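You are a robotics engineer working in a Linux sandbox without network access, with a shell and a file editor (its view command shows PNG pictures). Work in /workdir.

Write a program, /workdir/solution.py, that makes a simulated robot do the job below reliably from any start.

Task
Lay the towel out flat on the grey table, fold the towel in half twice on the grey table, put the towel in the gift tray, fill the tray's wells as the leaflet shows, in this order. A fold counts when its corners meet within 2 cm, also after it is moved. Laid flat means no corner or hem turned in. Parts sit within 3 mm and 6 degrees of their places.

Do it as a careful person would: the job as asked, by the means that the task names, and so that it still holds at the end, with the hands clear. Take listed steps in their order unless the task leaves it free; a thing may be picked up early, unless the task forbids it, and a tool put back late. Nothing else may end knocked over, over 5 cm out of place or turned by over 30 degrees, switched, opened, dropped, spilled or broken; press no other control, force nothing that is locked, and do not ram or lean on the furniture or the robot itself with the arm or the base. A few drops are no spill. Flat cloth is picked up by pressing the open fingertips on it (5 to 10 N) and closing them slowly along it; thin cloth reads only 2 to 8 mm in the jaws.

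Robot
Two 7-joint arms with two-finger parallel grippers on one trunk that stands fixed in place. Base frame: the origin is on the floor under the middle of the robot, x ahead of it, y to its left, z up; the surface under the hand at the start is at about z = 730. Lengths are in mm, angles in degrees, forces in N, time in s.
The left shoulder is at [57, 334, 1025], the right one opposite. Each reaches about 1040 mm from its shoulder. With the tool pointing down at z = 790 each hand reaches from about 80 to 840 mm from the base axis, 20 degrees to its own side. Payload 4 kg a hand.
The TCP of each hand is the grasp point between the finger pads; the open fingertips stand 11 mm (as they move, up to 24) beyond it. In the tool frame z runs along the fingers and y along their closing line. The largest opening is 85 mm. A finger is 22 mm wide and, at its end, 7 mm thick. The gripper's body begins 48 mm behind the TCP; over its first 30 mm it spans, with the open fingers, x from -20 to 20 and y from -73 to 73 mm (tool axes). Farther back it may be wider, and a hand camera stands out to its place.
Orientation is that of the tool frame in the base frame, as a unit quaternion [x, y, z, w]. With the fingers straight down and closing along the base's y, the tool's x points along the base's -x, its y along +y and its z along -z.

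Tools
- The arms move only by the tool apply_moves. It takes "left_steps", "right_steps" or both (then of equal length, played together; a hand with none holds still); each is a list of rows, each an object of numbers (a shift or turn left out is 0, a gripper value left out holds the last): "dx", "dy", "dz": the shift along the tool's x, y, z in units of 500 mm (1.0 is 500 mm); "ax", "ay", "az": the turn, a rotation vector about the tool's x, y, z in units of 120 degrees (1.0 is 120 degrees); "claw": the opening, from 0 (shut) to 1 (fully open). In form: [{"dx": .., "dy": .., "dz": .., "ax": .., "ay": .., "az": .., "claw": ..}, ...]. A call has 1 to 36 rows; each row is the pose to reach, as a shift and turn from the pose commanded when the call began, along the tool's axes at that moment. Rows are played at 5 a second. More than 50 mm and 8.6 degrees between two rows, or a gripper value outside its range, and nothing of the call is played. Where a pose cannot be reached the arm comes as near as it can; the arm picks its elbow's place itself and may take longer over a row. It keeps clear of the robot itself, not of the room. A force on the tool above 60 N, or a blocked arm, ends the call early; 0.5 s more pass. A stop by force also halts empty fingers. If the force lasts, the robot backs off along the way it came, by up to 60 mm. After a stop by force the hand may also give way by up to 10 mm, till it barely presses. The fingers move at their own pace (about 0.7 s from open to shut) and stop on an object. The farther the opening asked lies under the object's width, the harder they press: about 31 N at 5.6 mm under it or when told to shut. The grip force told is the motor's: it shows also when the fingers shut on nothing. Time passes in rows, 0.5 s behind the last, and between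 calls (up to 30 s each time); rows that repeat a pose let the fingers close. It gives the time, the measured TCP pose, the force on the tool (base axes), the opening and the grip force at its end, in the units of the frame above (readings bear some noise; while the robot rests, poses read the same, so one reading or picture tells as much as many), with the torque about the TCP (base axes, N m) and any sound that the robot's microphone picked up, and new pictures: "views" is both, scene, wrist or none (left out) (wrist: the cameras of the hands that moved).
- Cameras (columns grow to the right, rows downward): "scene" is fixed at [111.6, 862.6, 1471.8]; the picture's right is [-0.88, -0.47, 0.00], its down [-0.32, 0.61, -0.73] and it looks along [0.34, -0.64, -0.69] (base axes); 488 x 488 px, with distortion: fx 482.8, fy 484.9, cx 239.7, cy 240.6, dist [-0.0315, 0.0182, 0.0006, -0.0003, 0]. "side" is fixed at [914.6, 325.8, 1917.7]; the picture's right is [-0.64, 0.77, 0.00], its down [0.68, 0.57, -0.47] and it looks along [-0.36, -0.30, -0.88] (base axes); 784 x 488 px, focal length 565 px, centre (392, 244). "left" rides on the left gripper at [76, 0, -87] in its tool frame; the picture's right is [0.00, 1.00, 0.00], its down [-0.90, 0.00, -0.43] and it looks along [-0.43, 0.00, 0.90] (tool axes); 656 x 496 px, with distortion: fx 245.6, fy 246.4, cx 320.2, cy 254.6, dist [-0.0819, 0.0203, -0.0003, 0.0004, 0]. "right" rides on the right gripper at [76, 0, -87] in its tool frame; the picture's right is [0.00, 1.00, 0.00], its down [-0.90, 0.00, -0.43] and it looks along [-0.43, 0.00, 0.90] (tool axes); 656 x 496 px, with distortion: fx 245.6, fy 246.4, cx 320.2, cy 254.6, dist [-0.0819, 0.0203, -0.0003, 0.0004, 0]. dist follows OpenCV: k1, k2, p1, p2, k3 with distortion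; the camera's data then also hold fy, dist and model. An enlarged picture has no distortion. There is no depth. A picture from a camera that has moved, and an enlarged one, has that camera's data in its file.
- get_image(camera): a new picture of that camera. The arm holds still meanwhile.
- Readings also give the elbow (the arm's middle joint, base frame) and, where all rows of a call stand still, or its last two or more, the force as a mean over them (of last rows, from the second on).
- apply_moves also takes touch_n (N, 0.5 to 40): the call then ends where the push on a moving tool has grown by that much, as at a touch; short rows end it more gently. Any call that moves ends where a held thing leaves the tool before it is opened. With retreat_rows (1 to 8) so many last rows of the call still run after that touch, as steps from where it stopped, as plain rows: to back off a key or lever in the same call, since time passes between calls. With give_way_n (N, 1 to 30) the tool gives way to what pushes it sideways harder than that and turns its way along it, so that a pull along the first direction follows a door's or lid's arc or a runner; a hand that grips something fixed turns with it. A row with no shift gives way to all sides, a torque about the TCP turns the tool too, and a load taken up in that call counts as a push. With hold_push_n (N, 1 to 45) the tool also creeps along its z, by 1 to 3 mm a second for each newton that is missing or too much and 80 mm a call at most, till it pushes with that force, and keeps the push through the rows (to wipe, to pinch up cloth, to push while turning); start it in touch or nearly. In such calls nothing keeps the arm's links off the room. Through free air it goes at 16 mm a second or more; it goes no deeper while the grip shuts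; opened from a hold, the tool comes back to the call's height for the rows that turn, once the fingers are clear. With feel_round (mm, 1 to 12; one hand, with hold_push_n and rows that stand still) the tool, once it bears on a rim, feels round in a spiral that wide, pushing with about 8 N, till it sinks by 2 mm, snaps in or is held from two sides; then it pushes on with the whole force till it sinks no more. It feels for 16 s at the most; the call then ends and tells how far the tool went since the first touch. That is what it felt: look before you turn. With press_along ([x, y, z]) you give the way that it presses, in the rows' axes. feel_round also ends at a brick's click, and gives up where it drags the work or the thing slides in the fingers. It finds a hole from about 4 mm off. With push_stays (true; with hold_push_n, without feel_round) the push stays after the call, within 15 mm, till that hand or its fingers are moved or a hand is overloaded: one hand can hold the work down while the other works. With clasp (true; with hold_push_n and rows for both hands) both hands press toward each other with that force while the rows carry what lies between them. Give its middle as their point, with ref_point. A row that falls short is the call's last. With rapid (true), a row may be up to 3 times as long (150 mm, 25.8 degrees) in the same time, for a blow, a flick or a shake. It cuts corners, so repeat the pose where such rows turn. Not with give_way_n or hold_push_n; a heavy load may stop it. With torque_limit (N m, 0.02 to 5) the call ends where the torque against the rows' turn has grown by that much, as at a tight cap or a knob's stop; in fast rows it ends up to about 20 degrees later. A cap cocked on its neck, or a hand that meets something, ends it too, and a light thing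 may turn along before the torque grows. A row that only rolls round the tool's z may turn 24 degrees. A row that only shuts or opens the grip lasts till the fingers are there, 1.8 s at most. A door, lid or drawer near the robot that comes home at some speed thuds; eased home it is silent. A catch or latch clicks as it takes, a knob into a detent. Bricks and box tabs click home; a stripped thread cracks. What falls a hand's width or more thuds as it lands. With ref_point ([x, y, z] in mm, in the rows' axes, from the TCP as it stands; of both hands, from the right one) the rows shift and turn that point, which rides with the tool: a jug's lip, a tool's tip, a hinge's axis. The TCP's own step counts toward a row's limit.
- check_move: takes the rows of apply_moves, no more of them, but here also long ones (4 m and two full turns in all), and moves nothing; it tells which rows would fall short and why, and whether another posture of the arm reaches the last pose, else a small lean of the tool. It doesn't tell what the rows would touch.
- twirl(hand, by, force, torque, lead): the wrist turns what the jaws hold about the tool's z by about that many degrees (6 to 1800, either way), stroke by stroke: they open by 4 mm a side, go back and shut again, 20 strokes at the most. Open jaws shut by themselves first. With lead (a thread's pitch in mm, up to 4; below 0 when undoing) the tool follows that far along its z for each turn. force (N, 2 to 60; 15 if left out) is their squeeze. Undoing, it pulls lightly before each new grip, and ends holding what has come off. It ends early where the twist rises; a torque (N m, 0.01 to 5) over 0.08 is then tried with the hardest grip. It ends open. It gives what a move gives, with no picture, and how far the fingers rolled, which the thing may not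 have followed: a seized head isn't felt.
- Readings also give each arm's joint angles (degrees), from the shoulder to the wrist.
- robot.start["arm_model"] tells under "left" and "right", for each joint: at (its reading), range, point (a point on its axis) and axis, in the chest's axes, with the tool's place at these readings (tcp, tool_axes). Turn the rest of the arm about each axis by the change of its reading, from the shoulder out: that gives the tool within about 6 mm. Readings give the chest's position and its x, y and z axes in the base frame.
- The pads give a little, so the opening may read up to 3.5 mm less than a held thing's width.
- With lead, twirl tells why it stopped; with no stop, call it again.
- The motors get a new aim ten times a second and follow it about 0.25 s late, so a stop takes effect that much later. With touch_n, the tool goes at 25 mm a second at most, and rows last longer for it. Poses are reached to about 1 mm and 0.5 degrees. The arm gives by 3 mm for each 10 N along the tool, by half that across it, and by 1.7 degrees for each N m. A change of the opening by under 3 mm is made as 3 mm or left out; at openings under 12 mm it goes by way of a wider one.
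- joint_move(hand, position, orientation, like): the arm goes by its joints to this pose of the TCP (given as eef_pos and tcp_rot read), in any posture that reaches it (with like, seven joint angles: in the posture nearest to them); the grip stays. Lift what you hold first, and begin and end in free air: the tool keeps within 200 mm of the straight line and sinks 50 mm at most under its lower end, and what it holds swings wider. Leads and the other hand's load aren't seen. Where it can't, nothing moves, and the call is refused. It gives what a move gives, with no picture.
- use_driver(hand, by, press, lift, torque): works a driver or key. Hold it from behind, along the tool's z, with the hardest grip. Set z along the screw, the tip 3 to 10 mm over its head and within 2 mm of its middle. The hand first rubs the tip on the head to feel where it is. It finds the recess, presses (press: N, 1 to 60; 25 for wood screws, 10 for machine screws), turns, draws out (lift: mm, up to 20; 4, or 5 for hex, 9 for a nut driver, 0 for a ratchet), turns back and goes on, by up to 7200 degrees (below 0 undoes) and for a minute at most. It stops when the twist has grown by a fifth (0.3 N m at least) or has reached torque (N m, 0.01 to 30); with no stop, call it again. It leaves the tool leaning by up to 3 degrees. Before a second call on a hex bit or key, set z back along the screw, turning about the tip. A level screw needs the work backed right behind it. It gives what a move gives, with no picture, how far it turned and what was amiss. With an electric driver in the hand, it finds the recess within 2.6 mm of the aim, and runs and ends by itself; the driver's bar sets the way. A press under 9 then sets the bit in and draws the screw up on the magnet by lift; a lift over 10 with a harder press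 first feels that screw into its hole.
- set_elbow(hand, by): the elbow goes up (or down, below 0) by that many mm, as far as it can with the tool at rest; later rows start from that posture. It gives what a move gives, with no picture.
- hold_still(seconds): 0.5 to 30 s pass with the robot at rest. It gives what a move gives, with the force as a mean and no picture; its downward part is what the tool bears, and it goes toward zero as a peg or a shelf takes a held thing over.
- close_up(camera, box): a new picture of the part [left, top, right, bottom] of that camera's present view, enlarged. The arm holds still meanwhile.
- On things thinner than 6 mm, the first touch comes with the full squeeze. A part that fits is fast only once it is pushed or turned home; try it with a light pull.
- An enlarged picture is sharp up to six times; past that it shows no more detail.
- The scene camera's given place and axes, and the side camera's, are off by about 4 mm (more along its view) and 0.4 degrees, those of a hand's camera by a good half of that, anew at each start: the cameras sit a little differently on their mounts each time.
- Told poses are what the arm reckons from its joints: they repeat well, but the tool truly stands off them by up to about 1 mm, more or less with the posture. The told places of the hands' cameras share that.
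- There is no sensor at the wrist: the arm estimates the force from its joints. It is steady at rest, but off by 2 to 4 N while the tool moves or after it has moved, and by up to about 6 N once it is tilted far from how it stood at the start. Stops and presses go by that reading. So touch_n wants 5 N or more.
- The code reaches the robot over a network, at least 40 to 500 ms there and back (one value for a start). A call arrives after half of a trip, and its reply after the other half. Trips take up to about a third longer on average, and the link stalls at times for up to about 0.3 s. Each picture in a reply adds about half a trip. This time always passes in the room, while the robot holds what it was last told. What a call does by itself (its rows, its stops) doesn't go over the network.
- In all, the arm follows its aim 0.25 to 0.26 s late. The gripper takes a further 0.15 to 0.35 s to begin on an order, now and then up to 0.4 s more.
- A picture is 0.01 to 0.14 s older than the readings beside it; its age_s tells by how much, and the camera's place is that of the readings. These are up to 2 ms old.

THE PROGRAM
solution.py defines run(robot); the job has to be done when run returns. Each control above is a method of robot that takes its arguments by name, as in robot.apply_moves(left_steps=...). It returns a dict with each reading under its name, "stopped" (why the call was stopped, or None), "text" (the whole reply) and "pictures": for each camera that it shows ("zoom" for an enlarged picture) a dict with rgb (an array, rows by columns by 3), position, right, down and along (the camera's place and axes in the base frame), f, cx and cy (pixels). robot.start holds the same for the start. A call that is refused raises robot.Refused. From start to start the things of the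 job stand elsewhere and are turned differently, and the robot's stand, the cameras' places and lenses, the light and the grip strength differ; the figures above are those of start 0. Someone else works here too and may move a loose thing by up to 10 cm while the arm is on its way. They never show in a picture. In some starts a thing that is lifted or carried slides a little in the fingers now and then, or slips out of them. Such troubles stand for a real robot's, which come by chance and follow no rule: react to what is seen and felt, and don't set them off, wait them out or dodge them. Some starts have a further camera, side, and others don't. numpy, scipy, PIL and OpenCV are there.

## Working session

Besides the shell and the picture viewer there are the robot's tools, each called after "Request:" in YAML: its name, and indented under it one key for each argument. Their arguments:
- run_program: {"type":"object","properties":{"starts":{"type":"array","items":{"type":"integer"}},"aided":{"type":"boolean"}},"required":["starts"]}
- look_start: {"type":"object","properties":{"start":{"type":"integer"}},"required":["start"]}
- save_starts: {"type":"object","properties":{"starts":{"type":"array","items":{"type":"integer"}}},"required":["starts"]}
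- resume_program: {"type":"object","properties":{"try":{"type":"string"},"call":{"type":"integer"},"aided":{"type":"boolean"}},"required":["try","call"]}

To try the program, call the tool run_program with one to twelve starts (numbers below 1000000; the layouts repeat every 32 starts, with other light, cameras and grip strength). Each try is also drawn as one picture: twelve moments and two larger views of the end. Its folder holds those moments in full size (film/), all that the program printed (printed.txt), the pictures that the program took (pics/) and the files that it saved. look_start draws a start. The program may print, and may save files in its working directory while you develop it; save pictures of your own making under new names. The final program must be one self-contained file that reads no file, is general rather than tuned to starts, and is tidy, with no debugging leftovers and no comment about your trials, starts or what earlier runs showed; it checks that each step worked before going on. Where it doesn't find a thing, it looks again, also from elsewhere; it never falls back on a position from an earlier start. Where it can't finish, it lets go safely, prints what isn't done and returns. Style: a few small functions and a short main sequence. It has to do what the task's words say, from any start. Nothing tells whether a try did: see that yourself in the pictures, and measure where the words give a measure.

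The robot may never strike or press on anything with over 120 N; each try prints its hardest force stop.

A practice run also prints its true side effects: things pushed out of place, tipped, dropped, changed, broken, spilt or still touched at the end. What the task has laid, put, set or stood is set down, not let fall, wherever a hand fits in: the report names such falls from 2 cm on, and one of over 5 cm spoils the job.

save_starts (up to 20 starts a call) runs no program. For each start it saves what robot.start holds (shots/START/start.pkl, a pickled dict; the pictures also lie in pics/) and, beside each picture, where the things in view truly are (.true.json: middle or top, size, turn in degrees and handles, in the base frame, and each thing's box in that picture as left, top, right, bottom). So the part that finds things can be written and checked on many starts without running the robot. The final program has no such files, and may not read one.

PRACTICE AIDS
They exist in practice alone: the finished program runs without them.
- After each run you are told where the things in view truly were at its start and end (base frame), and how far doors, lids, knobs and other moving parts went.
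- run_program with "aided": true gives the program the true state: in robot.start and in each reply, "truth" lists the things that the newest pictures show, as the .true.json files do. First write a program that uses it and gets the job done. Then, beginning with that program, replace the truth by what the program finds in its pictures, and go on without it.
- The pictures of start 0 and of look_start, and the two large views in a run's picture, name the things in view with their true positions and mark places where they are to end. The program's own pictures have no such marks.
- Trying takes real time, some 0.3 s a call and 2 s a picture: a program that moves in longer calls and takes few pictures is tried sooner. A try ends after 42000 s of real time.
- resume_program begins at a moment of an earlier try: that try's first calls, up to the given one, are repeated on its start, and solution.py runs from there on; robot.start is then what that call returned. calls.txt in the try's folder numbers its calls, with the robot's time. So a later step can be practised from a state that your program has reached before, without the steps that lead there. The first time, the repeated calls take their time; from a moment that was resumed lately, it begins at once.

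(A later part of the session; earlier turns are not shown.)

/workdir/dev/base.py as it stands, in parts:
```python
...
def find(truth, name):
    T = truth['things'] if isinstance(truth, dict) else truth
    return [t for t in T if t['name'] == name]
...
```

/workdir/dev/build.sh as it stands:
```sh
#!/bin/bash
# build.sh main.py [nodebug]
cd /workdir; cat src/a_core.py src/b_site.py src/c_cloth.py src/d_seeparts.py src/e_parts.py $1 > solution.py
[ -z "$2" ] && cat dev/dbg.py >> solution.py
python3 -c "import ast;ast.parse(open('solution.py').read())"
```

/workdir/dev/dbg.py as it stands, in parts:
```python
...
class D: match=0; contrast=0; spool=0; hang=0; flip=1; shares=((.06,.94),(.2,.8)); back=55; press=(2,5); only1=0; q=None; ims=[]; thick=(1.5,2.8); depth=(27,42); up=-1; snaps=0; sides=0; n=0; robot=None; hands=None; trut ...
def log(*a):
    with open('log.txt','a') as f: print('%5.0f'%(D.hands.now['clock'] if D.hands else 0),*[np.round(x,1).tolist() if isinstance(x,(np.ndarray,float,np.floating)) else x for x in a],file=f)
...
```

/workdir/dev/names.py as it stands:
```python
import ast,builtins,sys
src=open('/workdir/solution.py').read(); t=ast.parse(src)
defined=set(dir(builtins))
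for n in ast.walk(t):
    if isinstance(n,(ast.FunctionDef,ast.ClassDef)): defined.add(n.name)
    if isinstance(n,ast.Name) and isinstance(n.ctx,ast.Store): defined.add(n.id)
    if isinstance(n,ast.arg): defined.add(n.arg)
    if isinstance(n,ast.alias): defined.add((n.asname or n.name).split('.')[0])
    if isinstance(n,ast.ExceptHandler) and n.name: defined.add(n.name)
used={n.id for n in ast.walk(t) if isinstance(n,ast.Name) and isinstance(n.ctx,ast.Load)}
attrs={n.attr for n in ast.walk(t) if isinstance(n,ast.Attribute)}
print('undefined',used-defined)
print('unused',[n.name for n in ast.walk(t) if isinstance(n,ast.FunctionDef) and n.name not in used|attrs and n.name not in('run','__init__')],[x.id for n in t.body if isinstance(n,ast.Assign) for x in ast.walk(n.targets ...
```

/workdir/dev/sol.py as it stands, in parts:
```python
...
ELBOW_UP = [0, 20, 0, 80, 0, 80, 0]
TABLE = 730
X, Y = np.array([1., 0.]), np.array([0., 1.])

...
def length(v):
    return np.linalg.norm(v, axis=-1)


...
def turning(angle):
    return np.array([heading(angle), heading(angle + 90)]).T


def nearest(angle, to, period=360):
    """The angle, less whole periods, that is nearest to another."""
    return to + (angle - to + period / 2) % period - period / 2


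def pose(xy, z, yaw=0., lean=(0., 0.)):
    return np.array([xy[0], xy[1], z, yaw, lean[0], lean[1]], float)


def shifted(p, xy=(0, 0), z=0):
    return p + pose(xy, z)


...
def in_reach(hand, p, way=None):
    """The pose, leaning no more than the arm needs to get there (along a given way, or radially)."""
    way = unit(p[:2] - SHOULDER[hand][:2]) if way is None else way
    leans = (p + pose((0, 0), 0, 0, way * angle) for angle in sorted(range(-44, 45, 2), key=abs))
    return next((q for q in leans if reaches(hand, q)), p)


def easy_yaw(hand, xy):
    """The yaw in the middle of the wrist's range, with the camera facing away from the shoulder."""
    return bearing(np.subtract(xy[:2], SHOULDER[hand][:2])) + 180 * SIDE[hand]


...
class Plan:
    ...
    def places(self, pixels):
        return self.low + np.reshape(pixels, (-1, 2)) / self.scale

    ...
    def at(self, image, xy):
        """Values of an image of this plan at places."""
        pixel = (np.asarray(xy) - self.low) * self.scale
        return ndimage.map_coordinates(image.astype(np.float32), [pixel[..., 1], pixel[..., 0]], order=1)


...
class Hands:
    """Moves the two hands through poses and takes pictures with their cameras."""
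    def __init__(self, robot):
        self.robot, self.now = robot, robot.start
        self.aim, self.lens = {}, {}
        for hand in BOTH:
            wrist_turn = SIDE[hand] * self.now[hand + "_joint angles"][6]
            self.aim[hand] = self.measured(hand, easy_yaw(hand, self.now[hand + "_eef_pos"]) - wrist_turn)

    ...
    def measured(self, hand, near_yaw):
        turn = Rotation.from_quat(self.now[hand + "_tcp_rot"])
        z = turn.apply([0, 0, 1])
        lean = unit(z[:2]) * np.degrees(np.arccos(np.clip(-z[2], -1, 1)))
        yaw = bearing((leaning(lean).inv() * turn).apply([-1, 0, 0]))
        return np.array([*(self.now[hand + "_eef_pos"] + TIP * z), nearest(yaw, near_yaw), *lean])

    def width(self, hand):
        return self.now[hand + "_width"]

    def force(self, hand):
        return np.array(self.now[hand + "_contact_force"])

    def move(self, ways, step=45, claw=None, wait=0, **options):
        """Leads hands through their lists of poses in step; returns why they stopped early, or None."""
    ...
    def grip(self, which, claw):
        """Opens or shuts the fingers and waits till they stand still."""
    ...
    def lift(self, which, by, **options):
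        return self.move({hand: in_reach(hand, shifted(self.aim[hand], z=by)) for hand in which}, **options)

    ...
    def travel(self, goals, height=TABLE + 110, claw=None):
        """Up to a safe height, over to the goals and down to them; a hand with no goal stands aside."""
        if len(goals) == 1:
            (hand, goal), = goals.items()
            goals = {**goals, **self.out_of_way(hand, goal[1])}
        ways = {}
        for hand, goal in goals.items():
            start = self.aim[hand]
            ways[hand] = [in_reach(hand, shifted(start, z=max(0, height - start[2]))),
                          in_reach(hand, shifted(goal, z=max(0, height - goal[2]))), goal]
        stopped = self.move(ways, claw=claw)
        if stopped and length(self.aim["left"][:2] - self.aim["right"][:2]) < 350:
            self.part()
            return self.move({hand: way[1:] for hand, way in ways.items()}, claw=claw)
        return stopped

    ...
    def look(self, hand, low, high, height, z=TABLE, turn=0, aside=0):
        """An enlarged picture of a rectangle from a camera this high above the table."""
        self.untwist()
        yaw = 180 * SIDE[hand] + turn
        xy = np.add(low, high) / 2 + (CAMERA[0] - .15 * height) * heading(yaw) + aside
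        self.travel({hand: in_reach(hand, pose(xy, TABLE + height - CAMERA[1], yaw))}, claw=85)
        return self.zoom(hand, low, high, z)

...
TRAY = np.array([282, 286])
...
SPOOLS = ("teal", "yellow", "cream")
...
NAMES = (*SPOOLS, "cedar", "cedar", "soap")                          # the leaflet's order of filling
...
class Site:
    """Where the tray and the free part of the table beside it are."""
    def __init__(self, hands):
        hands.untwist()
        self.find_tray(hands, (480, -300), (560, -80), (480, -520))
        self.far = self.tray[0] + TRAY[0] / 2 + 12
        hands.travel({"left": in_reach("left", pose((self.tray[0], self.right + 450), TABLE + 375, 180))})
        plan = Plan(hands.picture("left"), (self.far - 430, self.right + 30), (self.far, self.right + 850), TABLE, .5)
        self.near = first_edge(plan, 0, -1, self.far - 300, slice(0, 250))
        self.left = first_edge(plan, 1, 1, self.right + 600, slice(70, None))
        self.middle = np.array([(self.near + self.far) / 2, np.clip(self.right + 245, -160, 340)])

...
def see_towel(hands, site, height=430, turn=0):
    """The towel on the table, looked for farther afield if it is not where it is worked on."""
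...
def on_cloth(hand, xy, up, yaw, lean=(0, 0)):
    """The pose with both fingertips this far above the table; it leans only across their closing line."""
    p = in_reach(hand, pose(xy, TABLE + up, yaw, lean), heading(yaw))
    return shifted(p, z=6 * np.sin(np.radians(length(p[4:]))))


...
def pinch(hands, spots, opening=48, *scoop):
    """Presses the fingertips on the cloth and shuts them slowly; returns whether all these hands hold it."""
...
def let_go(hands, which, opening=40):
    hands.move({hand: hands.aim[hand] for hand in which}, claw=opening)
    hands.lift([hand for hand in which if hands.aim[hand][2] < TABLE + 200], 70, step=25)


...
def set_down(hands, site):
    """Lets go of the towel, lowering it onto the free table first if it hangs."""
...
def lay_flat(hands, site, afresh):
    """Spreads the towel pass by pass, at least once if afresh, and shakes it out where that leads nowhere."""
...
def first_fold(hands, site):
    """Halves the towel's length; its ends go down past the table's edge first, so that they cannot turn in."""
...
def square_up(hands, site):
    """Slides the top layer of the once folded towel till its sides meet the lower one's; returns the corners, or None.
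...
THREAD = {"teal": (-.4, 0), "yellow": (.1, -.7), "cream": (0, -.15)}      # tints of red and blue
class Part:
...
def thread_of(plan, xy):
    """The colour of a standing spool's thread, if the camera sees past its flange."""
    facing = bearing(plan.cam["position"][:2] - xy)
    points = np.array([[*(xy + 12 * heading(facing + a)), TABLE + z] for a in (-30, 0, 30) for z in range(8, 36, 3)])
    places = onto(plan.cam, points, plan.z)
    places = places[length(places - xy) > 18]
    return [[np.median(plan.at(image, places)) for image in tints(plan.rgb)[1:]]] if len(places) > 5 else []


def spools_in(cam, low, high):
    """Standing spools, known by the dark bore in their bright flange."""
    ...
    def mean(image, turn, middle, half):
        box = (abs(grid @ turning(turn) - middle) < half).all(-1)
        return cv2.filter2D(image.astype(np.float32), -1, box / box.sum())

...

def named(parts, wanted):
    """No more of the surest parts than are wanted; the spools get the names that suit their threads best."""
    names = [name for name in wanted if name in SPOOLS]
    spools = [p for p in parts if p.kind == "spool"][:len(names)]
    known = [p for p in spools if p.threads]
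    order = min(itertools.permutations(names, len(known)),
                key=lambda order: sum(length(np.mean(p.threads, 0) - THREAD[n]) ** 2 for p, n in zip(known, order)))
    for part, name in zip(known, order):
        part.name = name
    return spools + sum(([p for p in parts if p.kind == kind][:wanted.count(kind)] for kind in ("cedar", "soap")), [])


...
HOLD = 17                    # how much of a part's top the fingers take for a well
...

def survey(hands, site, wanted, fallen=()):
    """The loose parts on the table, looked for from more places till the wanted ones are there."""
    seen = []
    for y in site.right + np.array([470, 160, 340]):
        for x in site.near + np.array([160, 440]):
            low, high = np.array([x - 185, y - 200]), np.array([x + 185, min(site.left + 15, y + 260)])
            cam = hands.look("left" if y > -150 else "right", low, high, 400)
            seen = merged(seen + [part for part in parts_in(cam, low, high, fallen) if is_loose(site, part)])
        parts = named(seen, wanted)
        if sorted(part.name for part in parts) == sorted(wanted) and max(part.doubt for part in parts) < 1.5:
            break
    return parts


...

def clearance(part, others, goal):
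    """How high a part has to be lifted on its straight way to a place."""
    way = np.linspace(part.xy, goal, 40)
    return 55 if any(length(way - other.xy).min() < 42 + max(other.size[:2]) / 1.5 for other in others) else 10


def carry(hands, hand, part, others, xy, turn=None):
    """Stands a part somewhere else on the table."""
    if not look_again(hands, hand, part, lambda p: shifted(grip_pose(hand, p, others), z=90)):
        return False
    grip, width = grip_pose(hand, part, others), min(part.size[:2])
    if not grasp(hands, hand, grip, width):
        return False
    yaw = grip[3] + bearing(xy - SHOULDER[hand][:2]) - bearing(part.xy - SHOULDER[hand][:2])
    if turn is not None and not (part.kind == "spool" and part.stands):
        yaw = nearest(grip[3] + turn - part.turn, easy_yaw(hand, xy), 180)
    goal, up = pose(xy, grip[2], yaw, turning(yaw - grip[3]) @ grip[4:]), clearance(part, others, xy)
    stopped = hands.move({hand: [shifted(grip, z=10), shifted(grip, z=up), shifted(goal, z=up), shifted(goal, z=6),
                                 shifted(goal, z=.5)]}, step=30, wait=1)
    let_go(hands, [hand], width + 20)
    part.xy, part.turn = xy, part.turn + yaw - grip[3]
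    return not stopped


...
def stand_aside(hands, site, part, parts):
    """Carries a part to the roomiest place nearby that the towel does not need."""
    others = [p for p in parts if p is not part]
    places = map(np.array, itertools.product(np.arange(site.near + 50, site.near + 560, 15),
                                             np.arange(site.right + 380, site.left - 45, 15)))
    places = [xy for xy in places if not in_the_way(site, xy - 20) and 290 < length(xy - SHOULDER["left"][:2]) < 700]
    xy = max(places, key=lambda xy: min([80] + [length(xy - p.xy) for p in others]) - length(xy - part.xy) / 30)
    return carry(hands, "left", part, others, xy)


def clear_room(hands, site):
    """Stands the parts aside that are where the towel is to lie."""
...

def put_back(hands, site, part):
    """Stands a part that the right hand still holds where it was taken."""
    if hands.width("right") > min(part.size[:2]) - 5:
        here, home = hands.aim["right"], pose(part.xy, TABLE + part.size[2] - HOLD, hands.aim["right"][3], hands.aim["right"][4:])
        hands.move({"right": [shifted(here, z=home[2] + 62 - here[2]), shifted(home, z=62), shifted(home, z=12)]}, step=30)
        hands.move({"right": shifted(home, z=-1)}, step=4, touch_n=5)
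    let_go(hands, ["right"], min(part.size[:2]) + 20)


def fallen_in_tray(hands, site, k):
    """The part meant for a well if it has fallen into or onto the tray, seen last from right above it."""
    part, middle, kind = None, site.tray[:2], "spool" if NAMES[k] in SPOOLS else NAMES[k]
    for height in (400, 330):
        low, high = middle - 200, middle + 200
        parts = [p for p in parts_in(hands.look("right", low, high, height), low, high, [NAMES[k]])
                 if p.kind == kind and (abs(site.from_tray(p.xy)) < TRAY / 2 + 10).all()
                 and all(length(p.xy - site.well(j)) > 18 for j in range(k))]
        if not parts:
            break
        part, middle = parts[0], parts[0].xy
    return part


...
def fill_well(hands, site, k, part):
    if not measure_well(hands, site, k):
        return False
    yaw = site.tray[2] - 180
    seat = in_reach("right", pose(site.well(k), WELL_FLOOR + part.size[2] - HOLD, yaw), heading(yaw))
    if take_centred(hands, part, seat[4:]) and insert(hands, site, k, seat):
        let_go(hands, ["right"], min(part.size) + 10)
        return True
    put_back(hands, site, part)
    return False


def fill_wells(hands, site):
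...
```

View /workdir/m.jpg

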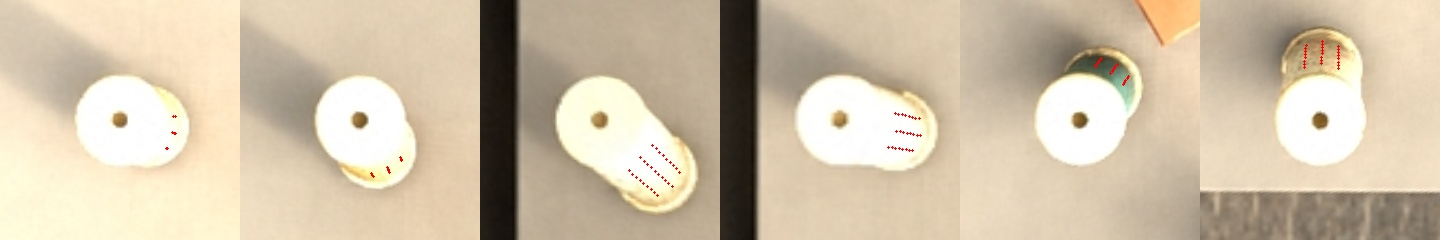

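```bash
cd /workdir; python3 - <<'E'
def sub(f,a,b):
    s=open(f).read(); assert s.count(a)==1,(f,a,s.count(a)); open(f,'w').write(s.replace(a,b))
A,B,C,Dd,E,F=['src/'+n+'.py' for n in('a_core','b_site','c_cloth','d_seeparts','e_parts','f_main')]
sub(Dd,'''    """The colour of a standing spool's thread, if the camera sees past its flange."""''','''    """The colour of a standing spool's thread, if the camera sees past its flange and the light does not wash it out."""''')
sub(Dd,'''    places = places[length(places - xy) > 18]
''','''    places = places[(length(places - xy) > 18) & (plan.at(plan.rgb[..., 1], places) < 240)]
''')
sub(Dd,'if len(places) > 5 else []','if len(places) > 9 else []')
sub(Dd,'''    known = [p for p in spools if p.threads]
    order = min(itertools.permutations(names, len(known)),
                key=lambda order: sum(length(np.mean(p.threads, 0) - THREAD[n]) ** 2 for p, n in zip(known, order)))
    for part, name in zip(known, order):
        part.name = name
''','''    known = [p for p in spools if p.threads]
    order = min(itertools.permutations(names),
                key=lambda order: sum(length(np.mean(p.threads, 0) - THREAD[n]) ** 2 for p, n in zip(known, order)))
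    for part, name in zip(known + [p for p in spools if not p.threads and len(known) == len(names) - 1], order):
        part.name = name
''')
sub(E,'''def survey(hands, site, wanted, fallen=()):''','''def look_at_thread(hands, spool):
    """Looks at a spool from one side after another till the colour of its thread is seen."""
    low, high = spool.xy - 60, spool.xy + 60
    for side in (-X, Y, -Y, X):
        if not spool.threads:
            cam = hands.look("left" if spool.xy[1] > -150 else "right", low, high, 400, aside=170 * side - 60 * X)
            spool.threads = sum((p.threads for p in spools_in(cam, low, high) if length(p.xy - spool.xy) < 20), [])


def survey(hands, site, wanted, fallen=()):''')
sub(E,'''        parts = named(seen, wanted)
        if sorted(part.name for part in parts) == sorted(wanted) and max(part.doubt for part in parts) < 1.5:
            break
    return parts
''','''        parts = likeliest(seen, wanted)
        if len(parts) == len(wanted) and max(part.doubt for part in parts) < 1.5:
            break
    spools = [part for part in parts if part.kind == "spool"]
    for spool in spools:
        look_at_thread(hands, spool)
    name_spools(spools, [name for name in wanted if name in SPOOLS])
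    return parts
''')
s=open(Dd).read(); i=s.index('def named')
s=s[:i]+'''def kind_of(name):
    return "spool" if name in SPOOLS else name


def likeliest(parts, wanted):
    """No more of the surest parts of each kind than are wanted."""
    kinds = list(map(kind_of, wanted))
    return [part for kind in dict.fromkeys(kinds) for part in [p for p in parts if p.kind == kind][:kinds.count(kind)]]


def name_spools(spools, names):
    """Gives the spools the names that suit their threads best; a single one of unknown colour gets the last name."""
    known = [p for p in spools if p.threads]
    order = min(itertools.permutations(names),
                key=lambda order: sum(length(np.mean(p.threads, 0) - THREAD[n]) ** 2 for p, n in zip(known, order)))
    for part, name in zip(known + [p for p in spools if not p.threads and len(known) == len(names) - 1], order):
        part.name = name


'''
open(Dd,'w').write(s)
sub(E,'''    part, middle, kind = None, site.tray[:2], "spool" if NAMES[k] in SPOOLS else NAMES[k]
''','''    part, middle, kind = None, site.tray[:2], kind_of(NAMES[k])
''')
# leaflet
sub(E,'np.arange(site.right + 380, site.left - 45, 15)','np.arange(site.right + 470, site.left - 45, 15)')
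sub(A,'''        self.aim, self.lens = {}, {}
''','''        self.aim, self.lens = {}, {}
        self.free_to = np.inf                    # beyond this x the leaflet may stand
''')
sub(A,'''            start = self.aim[hand]
            ways[hand] = [in_reach(hand, shifted(start, z=max(0, height - start[2]))),
                          in_reach(hand, shifted(goal, z=max(0, height - goal[2]))), goal]
''','''            start, safe = self.aim[hand], height
            if max(start[0], goal[0]) > self.free_to and abs(goal[1] - start[1]) > 90:
                safe = max(height, LEAFLET_TOP + 20)
            ways[hand] = [in_reach(hand, shifted(end, z=max(0, safe - end[2]))) for end in (start, goal)] + [goal]
''')
sub(A,'''TABLE = 730
''','''TABLE, LEAFLET_TOP = 730, 995
''')
sub(B,'''        self.far = self.tray[0] + TRAY[0] / 2 + 12
''','''        self.far = hands.free_to = self.tray[0] + TRAY[0] / 2 + 12
''')
sub(E,'''def clearance(part, others, goal):
    """How high a part has to be lifted on its straight way to a place."""
    way = np.linspace(part.xy, goal, 40)
    return 55 if any(length(way - other.xy).min() < 42 + max(other.size[:2]) / 1.5 for other in others) else 10
''','''def route(hands, part, others, goal):
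    """A bend that keeps a part's way to a place clear of the leaflet, and how high it has to be lifted on that way."""
    nearer, farther = sorted((part.xy, goal), key=lambda xy: xy[0])
    bend = np.array([np.clip(hands.free_to - 70, nearer[0], farther[0]), farther[1]])
    way = np.vstack([np.linspace(nearer, bend, 40), np.linspace(bend, farther, 20)])
    return bend, 55 if any(length(way - other.xy).min() < 42 + max(other.size[:2]) / 1.5 for other in others) else 10
''')
sub(E,'''    goal, up = pose(xy, grip[2], yaw, turning(yaw - grip[3]) @ grip[4:]), clearance(part, others, xy)
    stopped = hands.move({hand: [shifted(grip, z=10), shifted(grip, z=up), shifted(goal, z=up), shifted(goal, z=6),
                                 shifted(goal, z=.5)]}, step=30, wait=1)
''','''    goal = pose(xy, grip[2], yaw, turning(yaw - grip[3]) @ grip[4:])
    bend, up = route(hands, part, others, xy)
    share = length(bend - part.xy) / max(1, length(bend - part.xy) + length(bend - xy))
    between = np.append(bend, (grip + share * (goal - grip))[2:])
    path = [shifted(p, z=z) for p, z in ((grip, 10), (grip, up), (between, up), (goal, up), (goal, 6), (goal, .5))]
    stopped = hands.move({hand: path}, step=30, wait=1)
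''')
sub(E,'''def put_back(''','''def is_seated(hands, seat):
    """Feels for the top of a part in its well with the shut fingers, which also presses it home."""
    top = shifted(seat, z=HOLD)
    hands.move({"right": shifted(top, z=28)}, step=25)
    hands.grip(["right"], 0)
    touched = hands.move({"right": shifted(top, z=-6)}, step=3, touch_n=6)
    height = hands.measured("right", -180)[2] - top[2]
    hands.move({"right": shifted(top, z=55)}, step=25)
    return touched and abs(height) < 3


def put_back(''')
sub(E,'''        let_go(hands, ["right"], min(part.size) + 10)
        return True
''','''        hands.grip(["right"], min(part.size) + 10)
        return is_seated(hands, seat)
''')
E
cat > dev/p1.py <<'E'
def drop_towel(hands,site):
    t=see_towel(hands,site); xy=t.middle; hand='left' if xy[1]>-100 else 'right'
    for up in (3,0,-2):
        if pinch(hands,{hand:on_cloth(hand,xy,up,nearest(90,easy_yaw(hand,xy),180))},70) or hands.width(hand)>1: break
    hands.lift([hand],330); y=-650 if hand=='right' else 750
    hands.move({hand:in_reach(hand,pose((site.near-130,y),TABLE+330,hands.aim[hand][3]))}); hands.grip([hand],85); hands.move({hand:hands.aim[hand]},wait=5)
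def tp(name,near):
    T=D.robot.get_image(camera='right').get('truth') or []
    t=[t for t in T if any(k in t['name'] for k in('spool','cedar','soap'))]; t=min(t,key=lambda t:length(near-t['centre'][:2]),default=None)
    return t
_move=Hands.move
def _mv(s,ways,**k):
    r=_move(s,ways,**k)
    if D.q is not None and ('touch_n' in k or 'hold_push_n' in k or k.get('step')==15):
        seat=D.q; m=s.measured('right',-180); text=s.now['text']; t=tp('',m[:2])
        i=text.find('felt'); log('   ins','over' if k.get('step')==15 else 'touch' if 'touch_n' in k else 'feel',(m-seat)[:3],'F',s.force('right'),'w',s.width('right'),t and (np.array(t['centre'])-(*m[:2],m[2]-6)).round(1).tolist(),t and t['tilt'],str(r)[:230] if 'hold_push_n' in k else bool(r))
    return r
Hands.move=_mv
_fw=fill_well
def fill_well(hands,site,k,part):
    r=_fw(hands,site,k,part); D.q=None; return r
_in=insert
def insert(hands,site,k,seat):
    D.q=seat; return _in(hands,site,k,seat)
def run(robot):
    hands=Hands(robot); site=Site(hands)
    if MODE(site):
        clear_room(hands,site)
        for _ in range(2):
            lay_flat(hands,site,_>0); r=first_fold(hands,site); log('first',r)
            if r: square_up(hands,site); break
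            set_down(hands,site)
        return
    drop_towel(hands,site); fill_wells(hands,site)
E
cat > dev/mkp.sh <<'E'
#!/bin/bash
cd /workdir; (cat dev/$1; echo "$2") > dev/cur.py; dev/build.sh dev/cur.py
E
chmod +x dev/mkp.sh; dev/mkp.sh p1.py "MODE=lambda s: s.tray[1]<-600"; python3 dev/names.py; grep -n "wrap('survey'\|wrap('insert'\|wrap('fill_well'" dev/dbg.py | cut -c1-150
```

```text
undefined set()
unused ['fold_and_pack', 'pic2', 'leaflet', '__getattr__'] []
126:wrap('survey',lambda r,h,s,w,*a:log('survey',*['%s%s:%.1f'%(p.name,'' if p.stands else 'L',p.doubt) for p in r]))
138:wrap('fill_well',_filled)
159:wrap('insert',lambda r,h,s,k,seat:log('  insert',k,r,h.measured('right',-180)[:3]-seat[:3]))
```

Request:
run_program:
  starts: [200,203,210,205,206,211,209,241]
  aided: true

```text
start 200: the program ran to its end; ended at 790 s after 286 calls; force stops 0; side effects: guest towel on the floor; picture: runs/144_start200/film.png
truly, at the start (base frame, mm): towel middle [512.0, -74.0, 753.0], its own corners [[466.0, 21.0, 731.0], [477.0, -107.0, 731.0], [470.0, -168.0, 731.0], [554.0, -23.0, 731.0]], 20% lying open; gift tray top [425.0, -399.0, 735.0], turned -90.0 degrees; cedar block middle [286.0, 85.0, 752.0], turned -86.0 degrees; cedar block middle [644.0, 177.0, 752.0], turned 35.0 degrees; soap bar middle [619.0, 256.0, 752.0], turned 178.0 degrees; teal mending spool middle [498.0, 390.0, 753.0], turned -44.0 degrees; yellow mending spool middle [390.0, 300.0, 753.0], turned -80.0 degrees; cream mending spool middle [566.0, 161.0, 753.0], turned 22.0 degrees; gift tray leaflet middle [739.0, -194.0, 863.0], turned -82.0 degrees; gift tray middle [425.0, -425.0, 745.0], turned -90.0 degrees
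truly, at the end (base frame, mm): towel middle [78.0, 768.0, 17.0], its own corners [[-21.0, 822.0, 6.0], [62.0, 700.0, 1.0], [39.0, 672.0, 4.0], [61.0, 843.0, 1.0]], 20% lying open; grey table top [565.0, -95.0, 730.0], turned -90.0 degrees; gift tray top [419.0, -392.0, 735.0], turned -93.0 degrees; cedar block middle [286.0, 85.0, 752.0], turned -86.0 degrees; cedar block middle [644.0, 177.0, 752.0], turned 35.0 degrees; soap bar middle [619.0, 256.0, 752.0], turned 178.0 degrees; teal mending spool middle [298.0, -527.0, 763.0], turned -91.0 degrees; yellow mending spool middle [340.0, -528.0, 763.0], turned -113.0 degrees; cream mending spool middle [386.0, -530.0, 771.0], turned 9.0 degrees; gift tray middle [418.0, -418.0, 745.0], turned -93.0 degrees; hand wheel middle [300.0, -710.0, 761.0], turned 90.0 degrees; stretcher middle [480.0, -682.0, 747.0], turned 0.0 degrees; gift tray leaflet middle [739.0, -194.0, 863.0], turned -82.0 degrees; loom beam middle [474.0, -740.0, 743.0], turned -90.0 degrees; thumb nut middle [300.0, -780.0, 736.0], turned -90.0 degrees; cross rail middle [480.0, -798.0, 736.0], turned 0.0 degrees

start 203: the program ran to its end; ended at 519 s after 260 calls; force stops 0; side effects: guest towel on the floor; picture: runs/144_start203/film.png
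truly, at the start (base frame, mm): towel middle [471.0, 316.0, 756.0], its own corners [[419.0, 425.0, 735.0], [435.0, 302.0, 731.0], [428.0, 191.0, 733.0], [506.0, 394.0, 736.0]], 20% lying open; grey table top [565.0, 305.0, 730.0], turned -90.0 degrees; gift tray top [425.0, 1.0, 735.0], turned -90.0 degrees; cedar block middle [458.0, 727.0, 752.0], turned -41.0 degrees; cedar block middle [310.0, 525.0, 752.0], turned -30.0 degrees; soap bar middle [491.0, 544.0, 752.0], turned -54.0 degrees; teal mending spool middle [300.0, 594.0, 753.0], turned 26.0 degrees; yellow mending spool middle [681.0, 698.0, 753.0], turned -70.0 degrees; cream mending spool middle [394.0, 652.0, 753.0], turned 168.0 degrees; gift tray middle [425.0, -25.0, 745.0], turned -90.0 degrees; gift tray leaflet middle [707.0, 217.0, 863.0], turned -86.0 degrees; stretcher middle [480.0, -282.0, 747.0], turned 0.0 degrees; hand wheel middle [300.0, -310.0, 761.0], turned 90.0 degrees
truly, at the end (base frame, mm): towel middle [97.0, 759.0, 17.0], its own corners [[8.0, 788.0, 4.0], [63.0, 702.0, 1.0], [23.0, 611.0, 1.0], [176.0, 881.0, 1.0]], 25% lying open; grey table top [565.0, 305.0, 730.0], turned -90.0 degrees; gift tray top [418.0, 2.0, 735.0], turned -90.0 degrees; cedar block middle [466.0, -138.0, 762.0], turned -91.0 degrees; cedar block middle [427.0, -138.0, 762.0], turned -89.0 degrees; soap bar middle [518.0, -140.0, 762.0], turned -90.0 degrees; teal mending spool middle [304.0, -138.0, 763.0], turned -41.0 degrees; yellow mending spool middle [345.0, -139.0, 763.0], turned -119.0 degrees; cream mending spool middle [386.0, -137.0, 763.0], turned 106.0 degrees; gift tray middle [418.0, -24.0, 745.0], turned -90.0 degrees; stretcher middle [480.0, -282.0, 747.0], turned 0.0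 degrees; loom beam middle [474.0, -340.0, 743.0], turned -90.0 degrees; cross rail middle [480.0, -398.0, 736.0], turned 0.0 degrees; hand wheel middle [300.0, -310.0, 761.0], turned 90.0 degrees; keeper strip middle [480.0, -450.0, 735.0], turned -90.0 degrees; thumb nut middle [300.0, -380.0, 736.0], turned -90.0 degrees

start 210: the program ran to its end; ended at 595 s after 302 calls; force stops 0; side effects: guest towel on the floor; picture: runs/144_start210/film.png
truly, at the start (base frame, mm): towel middle [403.0, -114.0, 753.0], its own corners [[364.0, -22.0, 731.0], [364.0, -145.0, 731.0], [377.0, -246.0, 748.0], [490.0, -91.0, 731.0]], 19% lying open; grey table top [515.0, -145.0, 730.0], turned -90.0 degrees; gift tray top [375.0, -449.0, 735.0], turned -90.0 degrees; cedar block middle [251.0, 187.0, 752.0], turned 45.0 degrees; cedar block middle [484.0, 92.0, 752.0], turned -65.0 degrees; soap bar middle [550.0, 121.0, 752.0], turned 113.0 degrees; teal mending spool middle [343.0, 165.0, 753.0], turned 164.0 degrees; yellow mending spool middle [469.0, 266.0, 753.0], turned -75.0 degrees; cream mending spool middle [239.0, 10.0, 753.0], turned -137.0 degrees; gift tray leaflet middle [706.0, -390.0, 863.0], turned -87.0 degrees; gift tray middle [375.0, -475.0, 745.0], turned -90.0 degrees; stretcher middle [430.0, -732.0, 747.0], turned 0.0 degrees
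truly, at the end (base frame, mm): towel middle [78.0, -677.0, 15.0], its own corners [[-3.0, -539.0, 4.0], [56.0, -729.0, 1.0], [-18.0, -815.0, 1.0], [96.0, -679.0, 34.0]], 26% lying open; grey table top [515.0, -145.0, 730.0], turned -90.0 degrees; gift tray top [388.0, -448.0, 735.0], turned -88.0 degrees; cedar block middle [441.0, -586.0, 762.0], turned 1.0 degrees; cedar block middle [400.0, -588.0, 762.0], turned -88.0 degrees; soap bar middle [493.0, -585.0, 762.0], turned 92.0 degrees; teal mending spool middle [278.0, -591.0, 763.0], turned 157.0 degrees; yellow mending spool middle [319.0, -590.0, 763.0], turned -103.0 degrees; cream mending spool middle [360.0, -590.0, 763.0], turned -107.0 degrees; gift tray middle [389.0, -474.0, 745.0], turned -88.0 degrees; stretcher middle [430.0, -732.0, 747.0], turned 0.0 degrees; loom beam middle [424.0, -790.0, 743.0], turned -90.0 degrees; gift tray leaflet middle [706.0, -390.0, 863.0], turned -87.0 degrees; cross rail middle [430.0, -848.0, 736.0], turned 0.0 degrees; hand wheel middle [250.0, -760.0, 761.0], turned 90.0 degrees; keeper strip middle [430.0, -900.0, 735.0], turned -90.0 degrees

start 205: the program ran to its end; ended at 478 s after 252 calls; force stops 0; side effects: guest towel on the floor; picture: runs/144_start205/film.png
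truly, at the start (base frame, mm): towel middle [483.0, 255.0, 751.0], its own corners [[458.0, 400.0, 737.0], [442.0, 258.0, 731.0], [387.0, 205.0, 746.0], [590.0, 279.0, 731.0]], 21% lying open; grey table top [615.0, 255.0, 730.0], turned -90.0 degrees; gift tray top [475.0, -49.0, 735.0], turned -90.0 degrees; cedar block middle [486.0, 574.0, 752.0], turned 124.0 degrees; cedar block middle [622.0, 587.0, 752.0], turned -91.0 degrees; soap bar middle [407.0, 624.0, 752.0], turned -73.0 degrees; teal mending spool middle [609.0, 651.0, 753.0], turned -40.0 degrees; yellow mending spool middle [314.0, 564.0, 753.0], turned 159.0 degrees; cream mending spool middle [543.0, 491.0, 753.0], turned 48.0 degrees; gift tray middle [475.0, -75.0, 745.0], turned -90.0 degrees
truly, at the end (base frame, mm): towel middle [138.0, 766.0, 17.0], its own corners [[61.0, 843.0, 2.0], [114.0, 660.0, 5.0], [38.0, 688.0, 2.0], [114.0, 914.0, 1.0]], 25% lying open; grey table top [615.0, 255.0, 730.0], turned -90.0 degrees; gift tray top [473.0, -51.0, 735.0], turned -89.0 degrees; cedar block middle [484.0, -191.0, 762.0], turned 90.0 degrees; cedar block middle [524.0, -190.0, 762.0], turned -90.0 degrees; soap bar middle [576.0, -189.0, 762.0], turned -90.0 degrees; teal mending spool middle [361.0, -193.0, 763.0], turned -95.0 degrees; yellow mending spool middle [402.0, -193.0, 763.0], turned 93.0 degrees; cream mending spool middle [444.0, -191.0, 763.0], turned 8.0 degrees; gift tray middle [474.0, -77.0, 745.0], turned -89.0 degrees; stretcher middle [530.0, -332.0, 747.0], turned 0.0 degrees; loom beam middle [524.0, -390.0, 743.0], turned -90.0 degrees; cross rail middle [530.0, -448.0, 736.0], turned 0.0 degrees; hand wheel middle [350.0, -360.0, 761.0], turned 90.0 degrees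; gift tray leaflet middle [796.0, 69.0, 863.0], turned -93.0 degrees; keeper strip middle [530.0, -500.0, 735.0], turned -90.0 degrees

start 206: the program ran to its end; ended at 475 s after 241 calls; force stops 0; side effects: guest towel on the floor; picture: runs/144_start206/film.png
truly, at the start (base frame, mm): towel middle [522.0, 40.0, 750.0], its own corners [[515.0, 161.0, 731.0], [514.0, -2.0, 731.0], [435.0, -61.0, 734.0], [563.0, 76.0, 731.0]], 19% lying open; grey table top [615.0, -45.0, 730.0], turned -90.0 degrees; gift tray top [475.0, -349.0, 735.0], turned -90.0 degrees; cedar block middle [706.0, 160.0, 752.0], turned 22.0 degrees; cedar block middle [349.0, 199.0, 752.0], turned -108.0 degrees; soap bar middle [429.0, 313.0, 752.0], turned -23.0 degrees; teal mending spool middle [632.0, 250.0, 753.0], turned 109.0 degrees; yellow mending spool middle [516.0, 292.0, 753.0], turned 95.0 degrees; cream mending spool middle [338.0, 391.0, 753.0], turned -68.0 degrees; gift tray leaflet middle [768.0, -198.0, 863.0], turned -100.0 degrees; gift tray middle [475.0, -375.0, 745.0], turned -90.0 degrees
truly, at the end (base frame, mm): towel middle [137.0, 787.0, 14.0], its own corners [[28.0, 915.0, 2.0], [88.0, 748.0, 10.0], [59.0, 636.0, 1.0], [257.0, 873.0, 8.0]], 33% lying open; grey table top [615.0, -45.0, 730.0], turned -90.0 degrees; gift tray top [475.0, -349.0, 735.0], turned -90.0 degrees; cedar block middle [524.0, -489.0, 762.0], turned 0.0 degrees; cedar block middle [485.0, -490.0, 762.0], turned -180.0 degrees; soap bar middle [576.0, -490.0, 762.0], turned -90.0 degrees; teal mending spool middle [361.0, -489.0, 763.0], turned 83.0 degrees; yellow mending spool middle [402.0, -489.0, 763.0], turned 68.0 degrees; cream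 mending spool middle [443.0, -489.0, 763.0], turned -113.0 degrees; gift tray middle [475.0, -375.0, 745.0], turned -90.0 degrees; stretcher middle [530.0, -632.0, 747.0], turned 0.0 degrees; loom beam middle [524.0, -690.0, 743.0], turned -90.0 degrees; cross rail middle [530.0, -748.0, 736.0], turned 0.0 degrees; hand wheel middle [350.0, -660.0, 761.0], turned 90.0 degrees; keeper strip middle [530.0, -800.0, 735.0], turned -90.0 degrees; gift tray leaflet middle [768.0, -198.0, 863.0], turned -100.0 degrees

start 211: the program ran to its end; ended at 487 s after 248 calls; force stops 0; side effects: guest towel on the floor; picture: runs/144_start211/film.png
truly, at the start (base frame, mm): towel middle [655.0, 48.0, 754.0], its own corners [[632.0, 175.0, 731.0], [611.0, 33.0, 731.0], [566.0, -81.0, 736.0], [753.0, 91.0, 749.0]], 21% lying open; grey table top [715.0, 55.0, 730.0], turned -90.0 degrees; gift tray top [575.0, -249.0, 735.0], turned -90.0 degrees; cedar block middle [525.0, 372.0, 752.0], turned -154.0 degrees; cedar block middle [676.0, 504.0, 752.0], turned -70.0 degrees; soap bar middle [816.0, 382.0, 752.0], turned -81.0 degrees; teal mending spool middle [703.0, 414.0, 753.0], turned 175.0 degrees; yellow mending spool middle [493.0, 306.0, 753.0], turned -145.0 degrees; cream mending spool middle [536.0, 515.0, 753.0], turned -84.0 degrees; gift tray middle [575.0, -275.0, 745.0], turned -90.0 degrees; gift tray leaflet middle [883.0, -95.0, 863.0], turned -77.0 degrees
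truly, at the end (base frame, mm): towel middle [240.0, 785.0, 19.0], its own corners [[154.0, 927.0, 6.0], [189.0, 697.0, 1.0], [133.0, 771.0, 26.0], [359.0, 749.0, 1.0]], 21% lying open; grey table top [715.0, 55.0, 730.0], turned -90.0 degrees; gift tray top [579.0, -248.0, 735.0], turned -91.0 degrees; cedar block middle [586.0, -388.0, 762.0], turned 179.0 degrees; cedar block middle [626.0, -388.0, 762.0], turned -91.0 degrees; soap bar middle [677.0, -390.0, 762.0], turned -90.0 degrees; teal mending spool middle [463.0, -385.0, 763.0], turned 144.0 degrees; yellow mending spool middle [504.0, -387.0, 763.0], turned -171.0 degrees; cream mending spool middle [545.0, -387.0, 763.0], turned -128.0 degrees; gift tray middle [579.0, -274.0, 745.0], turned -91.0 degrees; stretcher middle [630.0, -532.0, 747.0], turned 0.0 degrees; loom beam middle [624.0, -590.0, 743.0], turned -90.0 degrees; cross rail middle [630.0, -648.0, 736.0], turned 0.0 degrees; hand wheel middle [450.0, -560.0, 761.0], turned 90.0 degrees; keeper strip middle [630.0, -700.0, 735.0], turned -90.0 degrees; gift tray leaflet middle [882.0, -95.0, 863.0], turned -76.0 degrees

start 209: the program ran to its end; ended at 507 s after 240 calls; force stops 0; side effects: none; picture: runs/144_start209/film.png
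truly, at the start (base frame, mm): towel middle [421.0, -228.0, 754.0], its own corners [[349.0, -118.0, 741.0], [432.0, -259.0, 731.0], [356.0, -314.0, 736.0], [504.0, -179.0, 731.0]], 22% lying open; grey table top [565.0, -295.0, 730.0], turned -90.0 degrees; gift tray top [425.0, -599.0, 735.0], turned -90.0 degrees; cedar block middle [420.0, 82.0, 752.0], turned -85.0 degrees; cedar block middle [448.0, -58.0, 752.0], turned -79.0 degrees; soap bar middle [592.0, 45.0, 752.0], turned 70.0 degrees; teal mending spool middle [289.0, 107.0, 753.0], turned -164.0 degrees; yellow mending spool middle [480.0, 19.0, 753.0], turned 154.0 degrees; cream mending spool middle [301.0, -147.0, 753.0], turned -139.0 degrees; gift tray middle [425.0, -625.0, 745.0], turned -90.0 degrees; gift tray leaflet middle [733.0, -495.0, 863.0], turned -91.0 degrees
truly, at the end (base frame, mm): towel middle [414.0, -182.0, 737.0], its own corners [[561.0, -122.0, 731.0], [560.0, -214.0, 731.0], [271.0, -235.0, 731.0], [265.0, -138.0, 731.0]], 26% lying open; grey table top [565.0, -295.0, 730.0], turned -90.0 degrees; gift tray top [425.0, -599.0, 735.0], turned -90.0 degrees; cedar block middle [568.0, 143.0, 752.0], turned -71.0 degrees; cedar block middle [673.0, 7.0, 752.0], turned -62.0 degrees; soap bar middle [643.0, 112.0, 752.0], turned 78.0 degrees; teal mending spool middle [289.0, 107.0, 753.0], turned -164.0 degrees; yellow mending spool middle [493.0, 112.0, 753.0], turned 164.0 degrees; cream mending spool middle [359.0, 157.0, 753.0], turned -106.0 degrees; gift tray leaflet middle [733.0, -495.0, 863.0], turned -91.0 degrees

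start 241: the program ran to its end; ended at 373 s after 168 calls; force stops 0; side effects: none; picture: runs/144_start241/film.png
truly, at the start (base frame, mm): towel middle [421.0, -228.0, 754.0], its own corners [[349.0, -118.0, 741.0], [432.0, -259.0, 731.0], [356.0, -314.0, 736.0], [504.0, -179.0, 731.0]], 22% lying open; grey table top [565.0, -295.0, 730.0], turned -90.0 degrees; gift tray top [425.0, -599.0, 735.0], turned -90.0 degrees; cedar block middle [420.0, 82.0, 752.0], turned -85.0 degrees; cedar block middle [448.0, -58.0, 752.0], turned -79.0 degrees; soap bar middle [592.0, 45.0, 752.0], turned 70.0 degrees; teal mending spool middle [289.0, 107.0, 753.0], turned -164.0 degrees; yellow mending spool middle [480.0, 19.0, 753.0], turned 154.0 degrees; cream mending spool middle [301.0, -147.0, 753.0], turned -139.0 degrees; gift tray middle [425.0, -625.0, 745.0], turned -90.0 degrees; stretcher middle [480.0, -882.0, 747.0], turned 0.0 degrees; gift tray leaflet middle [733.0, -495.0, 863.0], turned -91.0 degrees; hand wheel middle [300.0, -910.0, 761.0], turned 90.0 degrees; loom beam middle [474.0, -940.0, 743.0], turned -90.0 degrees; cross rail middle [480.0, -998.0, 736.0], turned 0.0 degrees
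truly, at the end (base frame, mm): towel middle [414.0, -109.0, 733.0], its own corners [[323.0, -257.0, 731.0], [333.0, -267.0, 731.0], [298.0, 24.0, 731.0], [316.0, 37.0, 737.0]], 50% lying open; grey table top [565.0, -295.0, 730.0], turned -90.0 degrees; gift tray top [425.0, -599.0, 735.0], turned -90.0 degrees; cedar block middle [573.0, 141.0, 752.0], turned -71.0 degrees; cedar block middle [439.0, 174.0, 752.0], turned -57.0 degrees; soap bar middle [678.0, 53.0, 752.0], turned 76.0 degrees; teal mending spool middle [289.0, 107.0, 753.0], turned -164.0 degrees; yellow mending spool middle [499.0, 113.0, 753.0], turned 164.0 degrees; cream mending spool middle [363.0, 144.0, 753.0], turned -108.0 degrees
```

```bash
cd /workdir; for s in 200 210 211; do echo == $s; grep 'ins \|insert\|^ *[0-9]* fill\|fish\|CRASH' runs/144_start$s/log.txt | sed 's/  */ /g; s/, /,/g; s/ True$//; s/ None$//' | cut -c1-110 | head -$([ $s = 200 ] && echo 34 || echo 14); done; for s in 209 241; do echo == $s; grep -A3 'views' runs/144_start$s/log.txt | grep -v '^--' | cut -c1-140 | head -12; done
```

```text
== 200
 135 ins over [0.2,-0.7,24.3] F [0.9,0.3,-0.7] w 30.0 [-0.2,-0.4,0.7] 0 False
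 137 ins touch [0.3,-1.0,19.2] F [0.4,-1.0,0.3] w 30.0 [0.7,-0.1,0.8] 0
 146 ins feel [0.5,3.9,-0.6] F [0.2,0.3,0.5] w 30.0 [-0.5,0.0,1.6] 2 stopped in row 2 (right hand): it sank an
 146 insert 0 True [0.5,3.9,-0.6]
 156 ins touch [0.1,-0.3,16.2] F [1.5,0.8,0.3] w 0.0 [-1.1,3.2,-16.2] 0
 218 ins over [0.0,0.1,23.9] F [0.2,0.3,0.4] w 29.6 [0.5,-0.0,-0.9] 0 False
 220 ins touch [-0.1,-0.1,21.2] F [0.9,0.6,0.7] w 29.6 [0.6,0.2,-1.2] 0
 227 ins feel [1.5,2.4,1.4] F [1.3,0.4,0.4] w 29.6 [0.1,-0.3,-1.4] 1 stopped in row 2 (right hand): it sank an
 227 insert 1 True [1.5,2.4,1.4]
 236 ins touch [0.3,-0.8,16.5] F [1.6,-0.6,0.8] w 0.0 [1.2,2.9,-16.5] 0
 298 ins over [-0.1,0.7,23.5] F [0.6,-0.2,0.2] w 30.0 [-1.1,0.1,0.5] 0 False
 300 ins touch [-0.6,0.7,18.9] F [1.4,-0.5,-0.4] w 30.0 [-0.6,0.1,1.1] 1
 315 ins feel [2.7,2.7,8.2] F [0.0,-0.6,1.4] w 30.0 [-5.0,0.2,2.8] 28 stopped in row 2 (right hand): it sank a
 333 ins feel [0.4,8.2,3.7] F [-5.2,-3.4,7.4] w 29.6 [-6.7,-0.3,5.3] 42
 333 insert 2 True [0.4,8.2,3.7]
 341 ins touch [2.7,2.9,27.3] F [0.6,-0.2,-0.4] w 0.0 [-10.0,5.0,-19.3] 51
 343 fill 2 False
 789 CRASH Failed('well 3 (cream) and those after it are still empty') [('run',1739),('run',1575),('fill_wells
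== 210
 114 ins over [0.1,1.1,24.4] F [0.0,1.0,0.3] w 29.7 [-0.4,-1.2,-1.4] 1 False
 117 ins touch [-0.3,1.2,1.5] F [-0.7,0.7,0.8] w 29.7 [-0.0,-0.3,-1.5] 0
 117 insert 0 True [-0.3,1.2,1.5]
 125 ins touch [0.2,-0.2,16.6] F [-0.1,0.9,1.3] w 0.0 [-0.5,0.1,-16.6] 0
 179 ins over [-0.2,-0.3,23.4] F [-0.1,0.4,-0.5] w 30.0 [1.1,-0.8,3.6] 0 False
 180 ins touch [-0.0,0.0,16.4] F [-0.9,-0.2,1.3] w 30.0 [0.9,-0.1,3.6] 0
 188 ins feel [-3.2,4.9,-3.6] F [-0.5,0.8,2.0] w 30.0 [1.1,-0.9,3.6] 0 stopped in row 2 (right hand): it sank 
 188 insert 1 True [-3.2,4.9,-3.6]
 195 ins touch [-0.3,-0.2,16.3] F [-1.2,0.1,0.3] w 0.0 [-1.8,4.2,-16.3] 0
 254 ins over [0.7,-0.6,27.4] F [-1.4,2.4,8.1] w 29.7 [0.5,-0.2,-7.4] 2 False
 256 ins touch [1.0,-1.0,27.4] F [-0.8,0.2,0.5] w 29.7 [0.3,0.2,-7.4] 2
 273 ins feel [2.2,-0.4,17.7] F [-4.5,1.7,8.2] w 29.7 [8.1,-0.4,-3.7] 26
 290 ins feel [5.2,-3.3,14.4] F [-4.4,1.1,10.4] w 29.7 [10.1,0.4,-2.4] 36
 290 insert 2 False [5.2,-3.3,14.4]
== 211
 92 ins over [-0.4,0.1,24.2] F [-1.6,0.2,0.9] w 29.6 [-0.9,0.4,-4.2] 1 False
 94 ins touch [-0.4,0.2,4.4] F [-1.0,-0.4,0.8] w 29.6 [-0.9,0.3,-4.4] 1
 94 insert 0 True [-0.4,0.2,4.4]
 102 ins touch [0.2,-0.1,16.4] F [-2.0,-1.1,0.6] w 0.0 [-0.4,0.6,-16.4] 0
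 153 ins over [0.4,-0.1,23.4] F [-1.0,-0.4,0.5] w 30.0 [-0.6,0.8,-1.4] 0 False
 156 ins touch [0.4,-0.4,1.7] F [-0.5,-0.7,0.0] w 30.0 [-0.6,0.1,-1.7] 0
 156 insert 1 True [0.4,-0.4,1.7]
 164 ins touch [-0.2,-0.3,16.2] F [-1.5,0.0,2.2] w 0.0 [-0.0,-0.0,-16.2] 0
 243 ins over [-0.1,0.8,24.2] F [0.0,-0.9,0.3] w 29.6 [-0.1,-0.1,0.8] 0 False
 245 ins touch [-0.2,0.8,19.6] F [-0.3,0.5,0.7] w 29.6 [1.0,-0.1,0.4] 0
 258 ins feel [-1.6,1.3,9.7] F [0.2,-0.6,1.8] w 29.6 [2.4,0.4,0.3] 12 stopped in row 2 (right hand): it sank a
 275 ins feel [-1.3,1.6,0.1] F [0.9,-3.5,9.1] w 29.6 [2.1,0.0,0.9] 5
 275 insert 2 True [-1.3,1.6,0.1]
 283 ins touch [-2.2,2.7,16.3] F [-1.2,-0.3,0.7] w 0.0 [4.0,-1.0,-16.3] 0
== 209
  215 views #116 [298, 410, 297, 416] open 0.98  
  226   pinch l(276,-164) lean 0 w 3.6 F 5 r(546,-160) lean 0 w 2.8 F 6
  228   SHORT l [208, 36, 947, 90, 0, 0] at [275, -164, 920, 181] r [208, -236, 947, -270, -18, 0] at [548, -160, 934, -179] he arm can: row
  228   drawn False 2.4 2.8
  481 views #232 [297, 411, 296, 414] open 1.00  
  493   pinch l(277,-175) lean 0 w 2.8 F 6 r(545,-173) lean 0 w 2.8 F 6
  501   SHORT l [208, 36, 947, 90, 0, 0] at [276, -176, 904, 180] r [208, -236, 947, -270, -18, 0] at [547, -174, 910, -180] he arm can: row
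  501   drawn False 2.8 2.8
== 241
  273 views #129 [293, 403, 295, 413] open 1.00  
  284   pinch l(282,-161) lean 0 w 2.9 F 3 r(548,-155) lean 0 w 2.9 F 4
  300   drawn True 2.9 2.9
  304 first True
  314 views #142 [203, 300, 207, 300] open 0.51 -6,-5 0,4 true 4.5
  318   short s19 0 5/10 true 7,5,10 1,0,2
  320   short s20 3 0/0 true 0,0,5 0,4,3
  342 views #155 [203, 302, 207, 294] open 0.50 -9,3 -10,-6 true -4.5
  346   short s23 0 0/6 true 9,-2,6 0,1,3
  350   short s24 3 4/5 true -1,4,4 8,-1,4
  372 views #168 [204, 299, 208, 300] open 0.50 -10,10 -18,-13 true 11.5
  372 END real 1189
```

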